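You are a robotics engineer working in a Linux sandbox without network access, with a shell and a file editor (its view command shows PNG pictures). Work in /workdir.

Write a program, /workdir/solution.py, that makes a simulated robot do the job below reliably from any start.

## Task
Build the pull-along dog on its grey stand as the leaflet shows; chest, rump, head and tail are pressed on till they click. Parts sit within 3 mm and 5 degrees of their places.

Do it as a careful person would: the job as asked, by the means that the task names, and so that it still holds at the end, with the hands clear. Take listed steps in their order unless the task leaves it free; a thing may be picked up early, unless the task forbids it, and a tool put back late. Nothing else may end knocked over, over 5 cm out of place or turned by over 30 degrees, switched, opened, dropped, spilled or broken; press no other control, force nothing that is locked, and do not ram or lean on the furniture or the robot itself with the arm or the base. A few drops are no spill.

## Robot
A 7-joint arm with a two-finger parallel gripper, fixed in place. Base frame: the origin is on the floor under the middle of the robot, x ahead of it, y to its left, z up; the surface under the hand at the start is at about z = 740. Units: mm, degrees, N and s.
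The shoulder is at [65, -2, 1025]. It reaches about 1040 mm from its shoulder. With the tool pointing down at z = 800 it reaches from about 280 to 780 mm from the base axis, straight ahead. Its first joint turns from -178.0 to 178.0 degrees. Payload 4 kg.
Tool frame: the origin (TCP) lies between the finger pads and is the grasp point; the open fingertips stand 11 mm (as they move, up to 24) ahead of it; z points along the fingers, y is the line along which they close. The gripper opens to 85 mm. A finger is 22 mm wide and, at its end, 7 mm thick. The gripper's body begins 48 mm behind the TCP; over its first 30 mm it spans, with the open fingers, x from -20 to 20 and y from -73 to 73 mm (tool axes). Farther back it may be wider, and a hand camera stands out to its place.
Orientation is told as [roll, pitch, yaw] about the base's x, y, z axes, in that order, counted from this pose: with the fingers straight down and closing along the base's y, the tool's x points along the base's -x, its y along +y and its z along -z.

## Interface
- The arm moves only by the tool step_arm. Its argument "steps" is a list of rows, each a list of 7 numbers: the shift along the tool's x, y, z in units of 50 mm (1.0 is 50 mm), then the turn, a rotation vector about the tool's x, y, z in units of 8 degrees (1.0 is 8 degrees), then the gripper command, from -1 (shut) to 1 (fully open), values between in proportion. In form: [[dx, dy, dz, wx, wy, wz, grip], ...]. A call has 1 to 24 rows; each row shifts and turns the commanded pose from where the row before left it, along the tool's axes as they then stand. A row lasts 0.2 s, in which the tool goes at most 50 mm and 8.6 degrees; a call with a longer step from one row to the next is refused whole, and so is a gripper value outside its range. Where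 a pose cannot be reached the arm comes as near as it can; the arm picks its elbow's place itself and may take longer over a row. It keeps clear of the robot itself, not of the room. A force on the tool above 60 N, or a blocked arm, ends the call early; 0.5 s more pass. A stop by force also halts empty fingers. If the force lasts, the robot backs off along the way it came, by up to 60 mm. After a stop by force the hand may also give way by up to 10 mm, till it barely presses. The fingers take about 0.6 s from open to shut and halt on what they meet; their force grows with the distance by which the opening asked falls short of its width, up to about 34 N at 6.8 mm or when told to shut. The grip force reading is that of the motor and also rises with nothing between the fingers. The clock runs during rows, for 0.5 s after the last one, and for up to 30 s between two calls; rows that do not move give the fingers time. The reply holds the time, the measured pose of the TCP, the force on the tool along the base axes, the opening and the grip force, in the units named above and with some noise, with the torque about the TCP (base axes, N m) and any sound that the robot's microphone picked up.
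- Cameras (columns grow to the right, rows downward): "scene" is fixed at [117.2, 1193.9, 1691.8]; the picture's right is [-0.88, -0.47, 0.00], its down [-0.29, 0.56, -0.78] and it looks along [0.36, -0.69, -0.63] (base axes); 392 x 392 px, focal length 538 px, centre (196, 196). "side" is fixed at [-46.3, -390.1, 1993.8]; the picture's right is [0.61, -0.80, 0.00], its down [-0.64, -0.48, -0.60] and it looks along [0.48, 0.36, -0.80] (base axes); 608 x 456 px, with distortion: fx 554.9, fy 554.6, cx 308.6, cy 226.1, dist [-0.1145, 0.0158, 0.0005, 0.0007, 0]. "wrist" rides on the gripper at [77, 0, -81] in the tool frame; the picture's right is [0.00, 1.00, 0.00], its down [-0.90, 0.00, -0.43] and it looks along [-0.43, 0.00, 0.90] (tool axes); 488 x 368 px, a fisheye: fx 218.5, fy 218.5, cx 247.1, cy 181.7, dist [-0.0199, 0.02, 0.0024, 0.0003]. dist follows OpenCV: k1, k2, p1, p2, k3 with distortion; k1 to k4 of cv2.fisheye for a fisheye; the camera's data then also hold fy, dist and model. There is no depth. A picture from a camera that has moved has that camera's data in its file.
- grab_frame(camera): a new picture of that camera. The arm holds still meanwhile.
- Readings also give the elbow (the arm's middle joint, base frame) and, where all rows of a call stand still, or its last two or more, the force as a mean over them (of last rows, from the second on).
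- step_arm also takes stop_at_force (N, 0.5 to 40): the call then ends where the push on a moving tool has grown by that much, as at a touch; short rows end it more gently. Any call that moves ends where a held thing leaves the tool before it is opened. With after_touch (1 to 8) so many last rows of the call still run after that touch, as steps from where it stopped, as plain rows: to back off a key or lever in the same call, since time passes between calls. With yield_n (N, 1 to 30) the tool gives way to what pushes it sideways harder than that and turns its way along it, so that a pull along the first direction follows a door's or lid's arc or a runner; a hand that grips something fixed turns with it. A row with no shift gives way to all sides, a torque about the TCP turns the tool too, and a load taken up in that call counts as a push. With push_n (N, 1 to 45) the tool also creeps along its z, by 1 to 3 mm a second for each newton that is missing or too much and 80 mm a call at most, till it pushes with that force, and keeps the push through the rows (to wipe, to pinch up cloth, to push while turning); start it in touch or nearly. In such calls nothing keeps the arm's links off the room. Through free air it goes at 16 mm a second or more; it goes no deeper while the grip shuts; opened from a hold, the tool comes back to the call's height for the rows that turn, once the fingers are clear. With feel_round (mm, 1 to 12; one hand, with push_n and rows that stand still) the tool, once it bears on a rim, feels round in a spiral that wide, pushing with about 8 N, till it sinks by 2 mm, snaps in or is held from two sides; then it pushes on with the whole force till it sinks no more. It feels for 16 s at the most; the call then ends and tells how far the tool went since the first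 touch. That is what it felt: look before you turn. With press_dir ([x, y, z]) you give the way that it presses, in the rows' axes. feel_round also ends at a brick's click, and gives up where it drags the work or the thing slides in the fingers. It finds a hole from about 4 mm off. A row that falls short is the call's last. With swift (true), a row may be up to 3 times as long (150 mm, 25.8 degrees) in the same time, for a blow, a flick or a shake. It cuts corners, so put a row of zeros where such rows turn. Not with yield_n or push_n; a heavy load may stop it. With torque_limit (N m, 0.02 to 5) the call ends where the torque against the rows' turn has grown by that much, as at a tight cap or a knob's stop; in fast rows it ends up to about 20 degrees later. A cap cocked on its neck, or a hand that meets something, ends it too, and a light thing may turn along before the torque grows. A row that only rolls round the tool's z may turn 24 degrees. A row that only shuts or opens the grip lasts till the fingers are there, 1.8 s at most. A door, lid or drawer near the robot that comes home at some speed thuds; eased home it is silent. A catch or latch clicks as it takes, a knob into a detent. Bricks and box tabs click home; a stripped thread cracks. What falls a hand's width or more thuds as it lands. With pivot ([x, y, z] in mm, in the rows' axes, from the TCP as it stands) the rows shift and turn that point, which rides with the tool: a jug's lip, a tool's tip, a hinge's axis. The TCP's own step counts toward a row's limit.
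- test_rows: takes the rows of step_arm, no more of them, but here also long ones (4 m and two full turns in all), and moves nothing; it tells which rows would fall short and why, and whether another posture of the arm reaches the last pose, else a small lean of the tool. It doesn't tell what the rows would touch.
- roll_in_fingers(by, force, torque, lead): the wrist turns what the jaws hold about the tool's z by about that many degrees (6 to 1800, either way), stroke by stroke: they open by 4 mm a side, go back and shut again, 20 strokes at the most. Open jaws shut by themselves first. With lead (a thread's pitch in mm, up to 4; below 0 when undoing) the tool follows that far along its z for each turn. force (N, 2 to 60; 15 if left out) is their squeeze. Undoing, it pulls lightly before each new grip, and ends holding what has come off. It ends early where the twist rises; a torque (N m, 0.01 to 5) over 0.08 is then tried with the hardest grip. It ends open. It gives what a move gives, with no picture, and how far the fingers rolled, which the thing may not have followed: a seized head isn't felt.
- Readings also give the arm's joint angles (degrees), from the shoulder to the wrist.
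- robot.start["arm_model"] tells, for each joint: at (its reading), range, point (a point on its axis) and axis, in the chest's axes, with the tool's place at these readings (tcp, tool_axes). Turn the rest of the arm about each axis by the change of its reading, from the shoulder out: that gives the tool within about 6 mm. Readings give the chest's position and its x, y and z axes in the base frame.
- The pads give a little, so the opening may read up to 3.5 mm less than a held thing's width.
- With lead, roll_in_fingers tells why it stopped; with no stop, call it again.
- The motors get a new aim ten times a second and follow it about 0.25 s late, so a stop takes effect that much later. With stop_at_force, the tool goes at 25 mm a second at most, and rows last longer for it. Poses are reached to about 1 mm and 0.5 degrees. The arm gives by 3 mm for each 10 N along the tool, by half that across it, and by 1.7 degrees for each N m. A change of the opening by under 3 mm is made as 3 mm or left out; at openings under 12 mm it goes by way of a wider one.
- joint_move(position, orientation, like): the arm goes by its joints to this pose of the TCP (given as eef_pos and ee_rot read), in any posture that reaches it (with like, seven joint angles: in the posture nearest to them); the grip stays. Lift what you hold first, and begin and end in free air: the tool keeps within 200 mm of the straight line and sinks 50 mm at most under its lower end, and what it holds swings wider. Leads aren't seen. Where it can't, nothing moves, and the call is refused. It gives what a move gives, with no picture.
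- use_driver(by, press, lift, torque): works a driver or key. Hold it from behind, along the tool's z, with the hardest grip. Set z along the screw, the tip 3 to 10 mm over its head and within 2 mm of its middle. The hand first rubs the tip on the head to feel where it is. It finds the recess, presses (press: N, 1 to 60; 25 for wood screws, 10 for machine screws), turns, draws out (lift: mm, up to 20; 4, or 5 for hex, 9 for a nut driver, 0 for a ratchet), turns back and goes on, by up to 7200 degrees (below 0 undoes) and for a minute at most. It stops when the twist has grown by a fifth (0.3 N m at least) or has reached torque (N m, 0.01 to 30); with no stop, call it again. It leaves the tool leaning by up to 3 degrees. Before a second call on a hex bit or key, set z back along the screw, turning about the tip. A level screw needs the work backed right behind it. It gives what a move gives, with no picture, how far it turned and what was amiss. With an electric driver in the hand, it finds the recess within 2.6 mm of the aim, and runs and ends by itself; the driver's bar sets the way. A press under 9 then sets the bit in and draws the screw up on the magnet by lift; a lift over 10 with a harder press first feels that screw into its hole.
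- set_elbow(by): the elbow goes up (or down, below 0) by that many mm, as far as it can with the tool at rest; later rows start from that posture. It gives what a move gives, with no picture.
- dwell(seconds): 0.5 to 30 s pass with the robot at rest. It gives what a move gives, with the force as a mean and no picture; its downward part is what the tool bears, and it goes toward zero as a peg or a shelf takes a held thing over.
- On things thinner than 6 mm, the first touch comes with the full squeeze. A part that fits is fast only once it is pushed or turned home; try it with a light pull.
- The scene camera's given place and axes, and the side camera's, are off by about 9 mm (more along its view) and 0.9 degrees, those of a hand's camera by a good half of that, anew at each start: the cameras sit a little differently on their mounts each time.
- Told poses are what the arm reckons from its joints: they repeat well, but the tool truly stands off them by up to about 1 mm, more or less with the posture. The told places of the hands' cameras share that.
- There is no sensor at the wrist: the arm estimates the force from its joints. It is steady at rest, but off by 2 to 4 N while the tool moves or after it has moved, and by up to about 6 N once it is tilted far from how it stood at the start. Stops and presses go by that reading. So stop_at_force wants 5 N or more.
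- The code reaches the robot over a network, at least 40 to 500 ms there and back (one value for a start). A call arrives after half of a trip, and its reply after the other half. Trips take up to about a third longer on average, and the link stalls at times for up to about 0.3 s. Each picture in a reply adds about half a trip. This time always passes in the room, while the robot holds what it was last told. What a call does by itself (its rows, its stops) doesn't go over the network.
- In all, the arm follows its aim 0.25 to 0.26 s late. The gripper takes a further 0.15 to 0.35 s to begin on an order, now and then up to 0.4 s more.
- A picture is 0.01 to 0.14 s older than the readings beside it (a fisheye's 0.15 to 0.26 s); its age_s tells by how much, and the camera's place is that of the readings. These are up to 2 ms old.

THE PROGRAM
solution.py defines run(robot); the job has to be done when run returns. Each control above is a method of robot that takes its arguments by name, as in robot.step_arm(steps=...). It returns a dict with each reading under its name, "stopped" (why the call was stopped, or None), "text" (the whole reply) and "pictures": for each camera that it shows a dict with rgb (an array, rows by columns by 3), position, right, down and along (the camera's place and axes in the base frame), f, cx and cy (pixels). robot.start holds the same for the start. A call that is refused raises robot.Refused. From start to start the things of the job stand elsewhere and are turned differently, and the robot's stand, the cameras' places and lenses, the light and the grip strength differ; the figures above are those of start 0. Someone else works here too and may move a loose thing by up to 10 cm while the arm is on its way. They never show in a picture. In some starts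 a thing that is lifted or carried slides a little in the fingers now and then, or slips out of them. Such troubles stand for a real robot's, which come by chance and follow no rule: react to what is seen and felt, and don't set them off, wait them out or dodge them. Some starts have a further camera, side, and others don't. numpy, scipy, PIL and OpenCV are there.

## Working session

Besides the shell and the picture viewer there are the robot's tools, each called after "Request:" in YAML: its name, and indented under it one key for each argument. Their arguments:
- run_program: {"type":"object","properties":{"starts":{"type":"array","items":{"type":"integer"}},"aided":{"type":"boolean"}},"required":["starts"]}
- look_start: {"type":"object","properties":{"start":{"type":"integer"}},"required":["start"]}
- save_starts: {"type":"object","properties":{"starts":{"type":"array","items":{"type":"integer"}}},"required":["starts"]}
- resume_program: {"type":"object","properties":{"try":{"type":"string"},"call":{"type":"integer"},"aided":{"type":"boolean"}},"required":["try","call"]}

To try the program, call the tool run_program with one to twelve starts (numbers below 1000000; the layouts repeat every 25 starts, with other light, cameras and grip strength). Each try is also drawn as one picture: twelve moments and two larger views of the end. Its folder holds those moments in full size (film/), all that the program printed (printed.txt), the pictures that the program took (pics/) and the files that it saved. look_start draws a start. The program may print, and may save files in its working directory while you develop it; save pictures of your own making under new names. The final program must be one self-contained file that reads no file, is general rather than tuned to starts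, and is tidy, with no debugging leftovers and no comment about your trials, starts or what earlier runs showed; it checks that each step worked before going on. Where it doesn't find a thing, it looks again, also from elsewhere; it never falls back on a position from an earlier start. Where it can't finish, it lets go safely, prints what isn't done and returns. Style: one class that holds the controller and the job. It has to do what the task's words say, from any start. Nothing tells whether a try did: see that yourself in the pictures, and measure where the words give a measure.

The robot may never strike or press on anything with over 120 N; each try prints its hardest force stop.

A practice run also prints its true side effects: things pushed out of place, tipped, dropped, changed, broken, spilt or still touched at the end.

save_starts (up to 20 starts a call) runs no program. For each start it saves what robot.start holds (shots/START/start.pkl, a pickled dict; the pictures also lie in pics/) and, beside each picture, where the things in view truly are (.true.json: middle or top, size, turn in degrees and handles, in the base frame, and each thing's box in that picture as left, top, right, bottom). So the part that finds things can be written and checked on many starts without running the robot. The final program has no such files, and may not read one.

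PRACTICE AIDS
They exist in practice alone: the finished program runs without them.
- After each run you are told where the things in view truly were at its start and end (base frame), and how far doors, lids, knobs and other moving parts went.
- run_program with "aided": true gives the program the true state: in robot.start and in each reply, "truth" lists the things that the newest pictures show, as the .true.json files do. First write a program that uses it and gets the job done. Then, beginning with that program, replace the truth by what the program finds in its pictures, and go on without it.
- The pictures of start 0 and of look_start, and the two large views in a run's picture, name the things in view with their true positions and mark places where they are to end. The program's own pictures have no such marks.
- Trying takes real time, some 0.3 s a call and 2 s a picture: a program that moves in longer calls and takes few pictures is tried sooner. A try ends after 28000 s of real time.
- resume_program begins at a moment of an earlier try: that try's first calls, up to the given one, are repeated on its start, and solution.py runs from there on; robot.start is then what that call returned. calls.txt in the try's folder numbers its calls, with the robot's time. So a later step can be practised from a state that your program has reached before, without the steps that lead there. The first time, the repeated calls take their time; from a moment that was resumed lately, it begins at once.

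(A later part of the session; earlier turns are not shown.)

```bash
cd /workdir; grep -v "shot\|held" runs/022_start140/log.txt | cut -c1-190 | head -70
```

```text
[0 0s] survey
[21 25s]   review gone new stand@[651.3  41.5 760.1] e=0.63 leaflet@[942.  115.4 872.5] e=0.57 chest@[ 394.6 -229.8  760. ] e=0.77 missing []
[21 25s] calibrate [5]
[34 60s] mount_part
[34 60s]   plan wheels@[711.5 157.7 761.7] e=0.74 w70 tip[  0   0 -12] tilt 0>0 final=True ASIDE
[41 78s]   reidentify [v] wheels@[711.6 157.  761.9] e=0.69 -> wheels@[711.6 157.  761.9] e=0.69 0.5s
[41 78s]   review gone ear@[686.   29.2 746.1] e=0.41 new missing ['ear']
[41 78s] take wheels@[711.6 157.  761.9] e=0.69 T[0 0 4] 70.00
[45 84s]     step_arm3 {} p=[711.1, 157.5, 766.3] F=[1.0, -0.5, -0.7] gap=70.0 gf=24.0 
[48 86s] put_down T[433 124 762] T[433 124 762]
[56 101s]   plan chassis@[551.7 454.1 754.6] e=0.78 w40 tip[29  0  3] tilt 0>0 final=True 
[62 116s]   reidentify [v] chassis@[551.5 454.6 754.8] e=0.90 -> chassis@[551.5 454.6 754.8] e=0.90 0.8s
[62 116s] take chassis@[551.5 454.6 754.8] e=0.90 T[29  0 25] 40.00
[66 124s]     step_arm3 {} p=[550.9, 433.9, 764.8] F=[1.0, 0.3, -0.5] gap=40.0 gf=23.3 
[69 126s] insert 0 T[0 0 0]
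[78 142s]     step_arm9 {'stop_at_force': 7} p=[648.8, 76.1, 804.2] F=[0.6, 0.9, 1.0] gap=40.0 gf=23.8 stopped in row 7: TOUCH
[78 142s]    proud [-1.1  0.9 10. ]
[90 156s]    proud [-0.  -0.1  0.5]
[95 162s]    seat chassis 0.5
[95 162s] mount_part
[95 162s] explore
[95 162s] survey 600 90
[116 188s]   review gone new ear@[695.   10.6 746.1] e=0.70 missing []
[116 188s]   plan ear@[695.   10.6 746.1] e=0.70 NONE ASIDE
[116 188s] inspect ear@[695.   10.6 746.1] e=0.70
[129 222s]   reidentify [v v v] ear@[695.1  11.4 746.6] e=0.33 -> ear@[695.2  10.9 750. ] e=0.62 5.0s
[129 222s]   plan ear@[695.2  10.9 750. ] e=0.62 NONE ASIDE
[129 222s] PRINT Setback: there is no grasp for the ear
[129 222s] recover
[132 239s] mount_part
[132 239s] check_dog
[145 258s]    seat chassis 0.5
[145 258s]   plan ear@[695.2  10.9 750. ] e=0.62 NONE ASIDE
[145 258s] inspect ear@[695.2  10.9 750. ] e=0.62
[158 285s]   reidentify [v v v] ear@[695.1  10.9 749.8] e=0.69 -> ear@[695.1  10.8 749.8] e=0.69 4.9s
[158 285s]   plan ear@[695.1  10.8 749.8] e=0.69 NONE ASIDE
[158 285s] PRINT Setback: there is no grasp for the ear
[158 285s] recover
[161 301s] mount_part
[161 301s] check_dog
[174 320s]    seat chassis 0.8
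[174 320s]   plan ear@[695.1  10.8 749.8] e=0.69 NONE ASIDE
[174 320s] inspect ear@[695.1  10.8 749.8] e=0.69
[187 347s]   reidentify [v v v] ear@[695.4  11.  749.8] e=0.73 -> ear@[695.4  11.  749.8] e=0.73 4.9s
[187 347s]   plan ear@[695.4  11.  749.8] e=0.73 NONE ASIDE
[187 347s] PRINT Setback: there is no grasp for the ear
[187 347s] recover
[190 363s] mount_part
[190 363s] check_dog
[203 382s]    seat chassis 0.7
[203 382s]   plan ear@[695.4  11.  749.8] e=0.73 NONE ASIDE
[203 382s] inspect ear@[695.4  11.  749.8] e=0.73
[216 409s]   reidentify [v v v] ear@[695.3  10.9 750.1] e=0.69 -> ear@[695.3  10.9 750.1] e=0.69 4.5s
[216 409s]   plan ear@[695.3  10.9 750.1] e=0.69 NONE ASIDE
[216 409s] PRINT Setback: there is no grasp for the ear
[216 409s] recover
[219 424s] mount_part
[219 424s] check_dog
[232 443s]    seat chassis 0.8
[232 443s]   plan ear@[695.3  10.9 750.1] e=0.69 NONE ASIDE
[232 443s] inspect ear@[695.3  10.9 750.1] e=0.69
[245 470s]   reidentify [v v v] ear@[695.3  10.8 750.1] e=0.66 -> ear@[695.3  10.8 750.1] e=0.66 4.6s
[245 470s]   plan ear@[695.3  10.8 750.1] e=0.66 NONE ASIDE
[245 470s] PRINT Setback: there is no grasp for the ear
[245 470s] recover
[248 485s] mount_part
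[248 485s] check_dog
[261 504s]    seat chassis 0.7
[261 504s]   plan ear@[695.3  10.8 750.1] e=0.66 NONE ASIDE
[261 504s] inspect ear@[695.3  10.8 750.1] e=0.66
```

```bash
cd /workdir; cat dev/show.py
```

```text
# python dev/show.py RUN shot[:kind[:width]] ...   -> dev/m.png ; outlines of the things as believed at the NEXT shot (or at this one with ^)
exec(open('/workdir/dev/off.py').read())
import glob
def shots(run):
    d=glob.glob(f'/workdir/runs/{run}*')[0];f=open(d+'/views.pkl','rb');S=[]
    while True:
        try: c=pickle.load(f)
        except EOFError: return S
        c['rgb']=cv2.imdecode(c['rgb'],1);S.append(c)
def state(c,after=False):
    v=V();v.mount=c['mount'].copy()
    for k,T,h,b,a in c['after' if after and 'after' in c else 'items']:
        it=thing(k,T.copy());it.held,it.built,it.askew=h,b,a;v.items.append(it)
        if h: v.load=it
    v.tool=pose(c['tcp'],c['R']);v.gap=c['gap']
    return v
def full(v,view,n=520,lines=True):
    im=cv2.resize(view.lens['rgb'],None,fx=n/368,fy=n/368,interpolation=cv2.INTER_CUBIC);s=n/368
    for it in v.items if lines else []:
        for p in v.outline(view,it,v.items+[view.hand]).pixels: cv2.circle(im,(int((p[0]+.5)*s*16-8),int((p[1]+.5)*s*16-8)),10,(0,255,0),-1,cv2.LINE_AA,4)
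    return im
def tile(ims,cols,name='/workdir/dev/m.png'):
    h=max(i.shape[0] for i in ims);w=max(i.shape[1] for i in ims);cols=min(cols,len(ims));rows=-(-len(ims)//cols);o=np.zeros((h*rows,w*cols,3),np.uint8)
    for k,i in enumerate(ims): o[k//cols*h:k//cols*h+i.shape[0],k%cols*w:k%cols*w+i.shape[1]]=i
    cv2.imwrite(name,o[...,::-1])
if __name__=='__main__':
    S=shots(sys.argv[1]);ims=[]
    for a in sys.argv[2:]:
        p=a.split(':');c=S[int(p[0].rstrip('^r'))];v=state(c,'^' not in p[0]);view=mk(v,c)
        if len(p)>1:
            its=[i for i in v.items if i.kind in p[1].split(',')]
            if p[1]=='held': its=[i for i in v.items if i.held]
            its=[min([i for i in its if i.kind==k],key=lambda i:np.linalg.norm(apply(v.placed(i,view),np.zeros(3))-c['tcp'])) for k in {i.kind for i in its}]
            im=overlay(v,view,its,float(p[2]) if len(p)>2 else None)
        else: im=full(v,view,400,'r' not in p[0])
        im=np.ascontiguousarray(im);cv2.putText(im,a,(4,14),0,.5,(255,255,0));ims.append(im)
    tile(ims,3 if len(ims)!=4 else 2)
```

```bash
cd /workdir; grep -n "shot" runs/022_start140/log.txt | head -24 | awk '{printf "%s %s %s | ", $1,$3,$4}'; echo; python dev/show.py 022_start140 5:ear:90 6:ear:90 7:ear:90 19:ear:120 20:ear:120 21:ear:120
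```

```text
2:[5 shot 0 | 3:[9 shot 1 | 4:[13 shot 2 | 5:[17 shot 3 | 6:[21 shot 4 | 9:[26 shot 5 | 10:[30 shot 6 | 11:[34 shot 7 | 14:[41 shot 8 | 19:[48 shot 9 | 22:[52 shot 10 | 25:[62 shot 11 | 29:[69 shot 12 | 32:[74 shot 13 | 34:[77 shot 14 | 39:[81 shot 15 | 41:[84 shot 16 | 43:[87 shot 17 | 45:[90 shot 18 | 48:[95 shot 19 | 53:[100 shot 20 | 54:[104 shot 21 | 55:[108 shot 22 | 56:[112 shot 23 | 
```

View /workdir/dev/m.png

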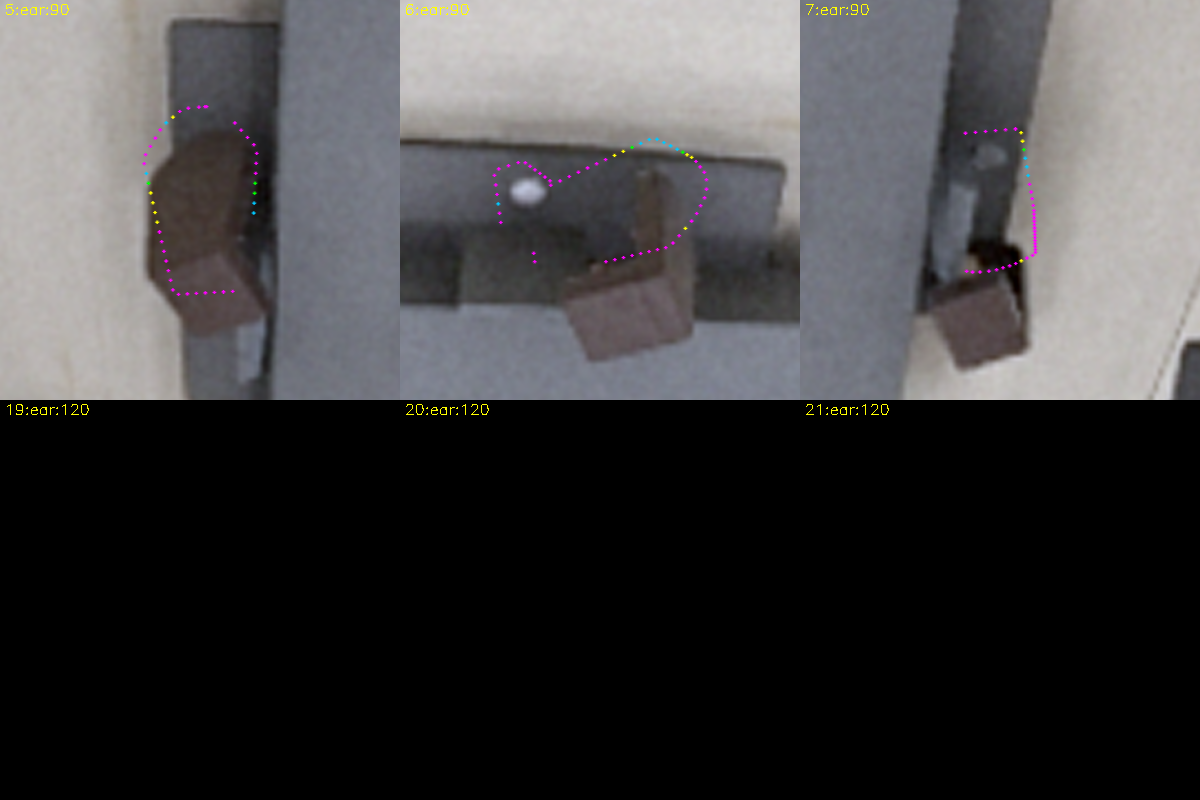

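```bash
cd /workdir; grep -v "held \|  shot" runs/022_start133/log.txt | cut -c1-170 | awk '/plan chest/{f=1} f' | grep -v "step_arm3\|reidentify" | head -40; echo ....;  grep -v "held " runs/022_start133/log.txt | cut -c1-170 | awk '/plan tail/{f=1} f' | grep -v "step_arm3\|  shot\|seat \|mount_part\|recover\|check_dog" | head -48
```

```text
[125 210s]   plan chest@[ 394.  -293.   759.5] e=0.82 w14 tip[20  7 57] tilt 0>0 final=False 
[131 223s] take chest@[ 395.1 -293.   759.4] e=0.70 T[ 20 -17  57] 13.80
[138 233s] put_down T[ 459 -363  760] T[ 459 -363  760]
[146 248s]   plan chest@[ 471.  -329.8  760. ] e=0.81 w14 tip[20  5 52] tilt 45>45 final=False 
[152 258s] explore
[152 258s] survey 600 90
[176 295s]   review gone new chest@[ 470.6 -330.9  759.5] e=0.87 missing []
[176 295s]   plan chest@[ 470.6 -330.9  759.5] e=0.87 w14 tip[20  5 52] tilt 45>45 final=False 
[182 310s] explore
[182 310s] survey 600 90
[204 343s]   review gone new chest@[ 470.4 -330.9  759.7] e=0.88 missing []
[204 343s]   plan chest@[ 470.4 -330.9  759.7] e=0.88 w14 tip[20  5 52] tilt 45>45 final=False 
[210 358s] explore
[210 358s] survey 600 90
[232 391s]   review gone new chest@[ 470.4 -331.1  759.5] e=0.89 missing []
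[232 391s]   plan chest@[ 470.4 -331.1  759.5] e=0.89 w14 tip[20  5 52] tilt 45>45 final=False 
[238 407s] explore
[238 407s] survey 600 90
[260 441s]   review gone new chest@[ 470.6 -331.   759.7] e=0.85 missing []
[260 441s]   plan chest@[ 470.6 -331.   759.7] e=0.85 w14 tip[20  5 52] tilt 45>45 final=False 
[266 456s] explore
[266 456s] survey 600 90
[288 490s]   review gone new chest@[ 470.5 -330.8  759.7] e=0.88 missing []
[288 490s]   plan chest@[ 470.5 -330.8  759.7] e=0.88 w14 tip[20  5 52] tilt 45>45 final=False 
[294 505s] explore
[294 505s] survey 600 90
[316 537s]   review gone new chest@[ 470.5 -330.9  759.7] e=0.86 missing []
[316 537s]   plan chest@[ 470.5 -330.9  759.7] e=0.86 w14 tip[20  5 52] tilt 45>45 final=False 
[322 552s] explore
[322 552s] survey 600 90
[344 584s]   review gone new chest@[ 470.2 -330.9  759.7] e=0.85 missing []
[344 584s]   plan chest@[ 470.2 -330.9  759.7] e=0.85 w14 tip[20  5 52] tilt 45>45 final=False 
[350 599s] explore
[350 599s] survey 600 90
[372 631s]   review gone new chest@[ 470.5 -331.1  759.5] e=0.85 missing []
[372 631s]   plan chest@[ 470.5 -331.1  759.5] e=0.85 w14 tip[20  5 52] tilt 45>45 final=False 
[378 646s] explore
[378 646s] survey 600 90
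[400 679s]   review gone new chest@[ 470.4 -331.   759.7] e=0.86 missing []
[400 679s]   plan chest@[ 470.4 -331.   759.7] e=0.86 w14 tip[20  5 52] tilt 45>45 final=False 
....
[735 1248s]   plan tail@[ 642.3 -295.3  810.6] e=0.89 w18 tip[ 0  0 39] tilt 0>0 final=True 
[741 1259s]   reidentify [v] tail@[ 642.2 -294.9  810.5] e=0.94 -> tail@[ 642.2 -294.9  810.5] e=0.94 0.2s
[741 1259s] take tail@[ 642.2 -294.9  810.5] e=0.94 T[ 0  0 63] 17.65
[748 1269s] insert 9 T[0 0 0]
[749 1273s] PRINT Setback: the tail slipped out of the fingers
[768 1302s] explore
[768 1302s] survey 600 90
[795 1346s]   review gone new tail@[ 621.5 -101.2  747.7] e=0.85 missing []
[795 1346s]   plan tail@[ 621.5 -101.2  747.7] e=0.85 w18 tip[-4  0 45] tilt 12>12 final=False 
[800 1355s]   reidentify [v] tail@[ 622.1 -100.6  747.7] e=0.85 -> tail@[ 622.1 -100.6  747.7] e=0.85 0.3s
[800 1355s] take tail@[ 622.1 -100.6  747.7] e=0.85 T[20  0 52] 17.80
[807 1364s] put_down T[ 470 -236  747] T[ 470 -236  747]
[815 1379s]   plan tail@[ 459.2 -254.5  747.9] e=0.73 w18 tip[ 2  0 36] tilt 57>30 final=True 
[822 1394s]   reidentify [v] tail@[ 456.8 -253.8  747.9] e=0.91 -> tail@[ 456.8 -253.8  747.9] e=0.91 0.2s
[822 1394s] take tail@[ 456.8 -253.8  747.9] e=0.91 T[14  0 57] 17.80
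[829 1403s] insert 9 T[0 0 0]
[838 1419s]     step_arm14 {'stop_at_force': 7} p=[650.7, -6.1, 902.0] F=[1.9, -0.5, -0.6] gap=17.5 gf=42.9 stopped in row 13: TOUCH
[838 1419s]    proud [ 0.5 -0.1 11.5]
[839 1436s]     step_arm5 {'push_n': 10, 'press_dir': [0.47, -0.02, 0.88], 'feel_round': 4} p=[646.8, -2.9, 898.0] F=[-1.2, -3.8, 5.8] gap=17.5 gf=43.3 the tool went sinc
[848 1446s]     step_arm14 {'stop_at_force': 7} p=[651.1, -3.6, 898.2] F=[2.5, -2.1, -1.5] gap=17.5 gf=42.8 stopped in row 12: TOUCH
[848 1446s]    proud [ 0.4  0.1 10.9]
[849 1464s]     step_arm5 {'push_n': 10, 'press_dir': [0.47, 0.03, 0.88], 'feel_round': 4} p=[647.0, -0.4, 893.7] F=[-0.2, -4.1, 3.7] gap=17.5 gf=42.6 the tool went since
[858 1474s]     step_arm14 {'stop_at_force': 7} p=[652.6, -4.2, 894.6] F=[1.2, -0.5, -1.8] gap=17.5 gf=43.0 stopped in row 12: TOUCH
[858 1474s]    proud [ 0.9  1.  11.5]
[859 1491s]     step_arm5 {'push_n': 10, 'press_dir': [0.43, 0.1, 0.9], 'feel_round': 4} p=[650.4, 1.1, 890.8] F=[-2.8, 0.1, 6.4] gap=17.2 gf=42.7 the tool went since the
[865 1496s] PRINT Setback: the tail slipped out of the fingers
[881 1520s] explore
[881 1520s] survey 600 90
[902 1548s]   review gone new tail@[ 422.  -103.   748.3] e=0.88 missing []
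[902 1548s]   plan tail@[ 422.  -103.   748.3] e=0.88 w18 tip[ 2  0 36] tilt 57>30 final=True 
[909 1568s]   reidentify [v] tail@[ 423.2 -103.6  748.2] e=0.90 -> tail@[ 423.2 -103.6  748.2] e=0.90 0.2s
[909 1568s] inspect tail@[ 423.2 -103.6  748.2] e=0.90
[924 1595s]   reidentify [v v v] tail@[ 422.9 -102.   747.8] e=0.81 -> tail@[ 422.9 -102.   747.8] e=0.81 4.1s
[924 1595s]   plan tail@[ 422.9 -102.   747.8] e=0.81 w18 tip[ 2  0 36] tilt 57>30 final=True 
[931 1614s]   reidentify [v v v v] tail@[ 423.  -102.2  747.7] e=0.75 -> tail@[ 423.  -102.2  747.7] e=0.75 0.7s
[931 1614s] take tail@[ 423.  -102.2  747.7] e=0.75 T[14  0 57] 17.80
[938 1623s] insert 9 T[0 0 0]
[947 1639s]     step_arm14 {'stop_at_force': 7} p=[650.9, -6.0, 902.1] F=[-1.6, -0.1, -1.9] gap=18.2 gf=42.7 stopped in row 12: TOUCH
[947 1639s]    proud [-0.2  0.6 11.5]
[948 1656s]     step_arm5 {'push_n': 10, 'press_dir': [0.47, 0.01, 0.88], 'feel_round': 4} p=[647.8, -1.6, 898.2] F=[0.0, -1.3, 6.8] gap=17.5 gf=42.3 the tool went since 
[957 1666s]     step_arm14 {'stop_at_force': 7} p=[650.8, -2.8, 898.6] F=[1.3, -1.4, -1.5] gap=17.5 gf=42.9 stopped in row 12: TOUCH
[957 1666s]    proud [-0.6  0.3 10.7]
[958 1684s]     step_arm5 {'push_n': 10, 'press_dir': [0.46, 0.05, 0.89], 'feel_round': 4} p=[647.3, -3.9, 894.2] F=[4.2, -0.5, 5.3] gap=17.2 gf=42.4 the tool went since 
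[967 1694s]     step_arm14 {'stop_at_force': 7} p=[650.5, 1.6, 893.2] F=[2.1, -0.7, -0.6] gap=17.2 gf=42.6 stopped in row 13: TOUCH
[967 1694s]    proud [-0.4 -0.3  8.7]
[968 1711s]     step_arm5 {'push_n': 10, 'press_dir': [0.52, 0.09, 0.85], 'feel_round': 4} p=[646.2, 3.9, 889.1] F=[2.6, 0.8, 7.1] gap=17.2 gf=42.5 the tool went since th
[977 1721s]     step_arm14 {'stop_at_force': 7} p=[653.3, 4.7, 889.7] F=[1.5, -1.9, -1.7] gap=17.2 gf=43.0 stopped in row 14: TOUCH
[977 1721s]    proud [1.2 1.1 7.8]
```

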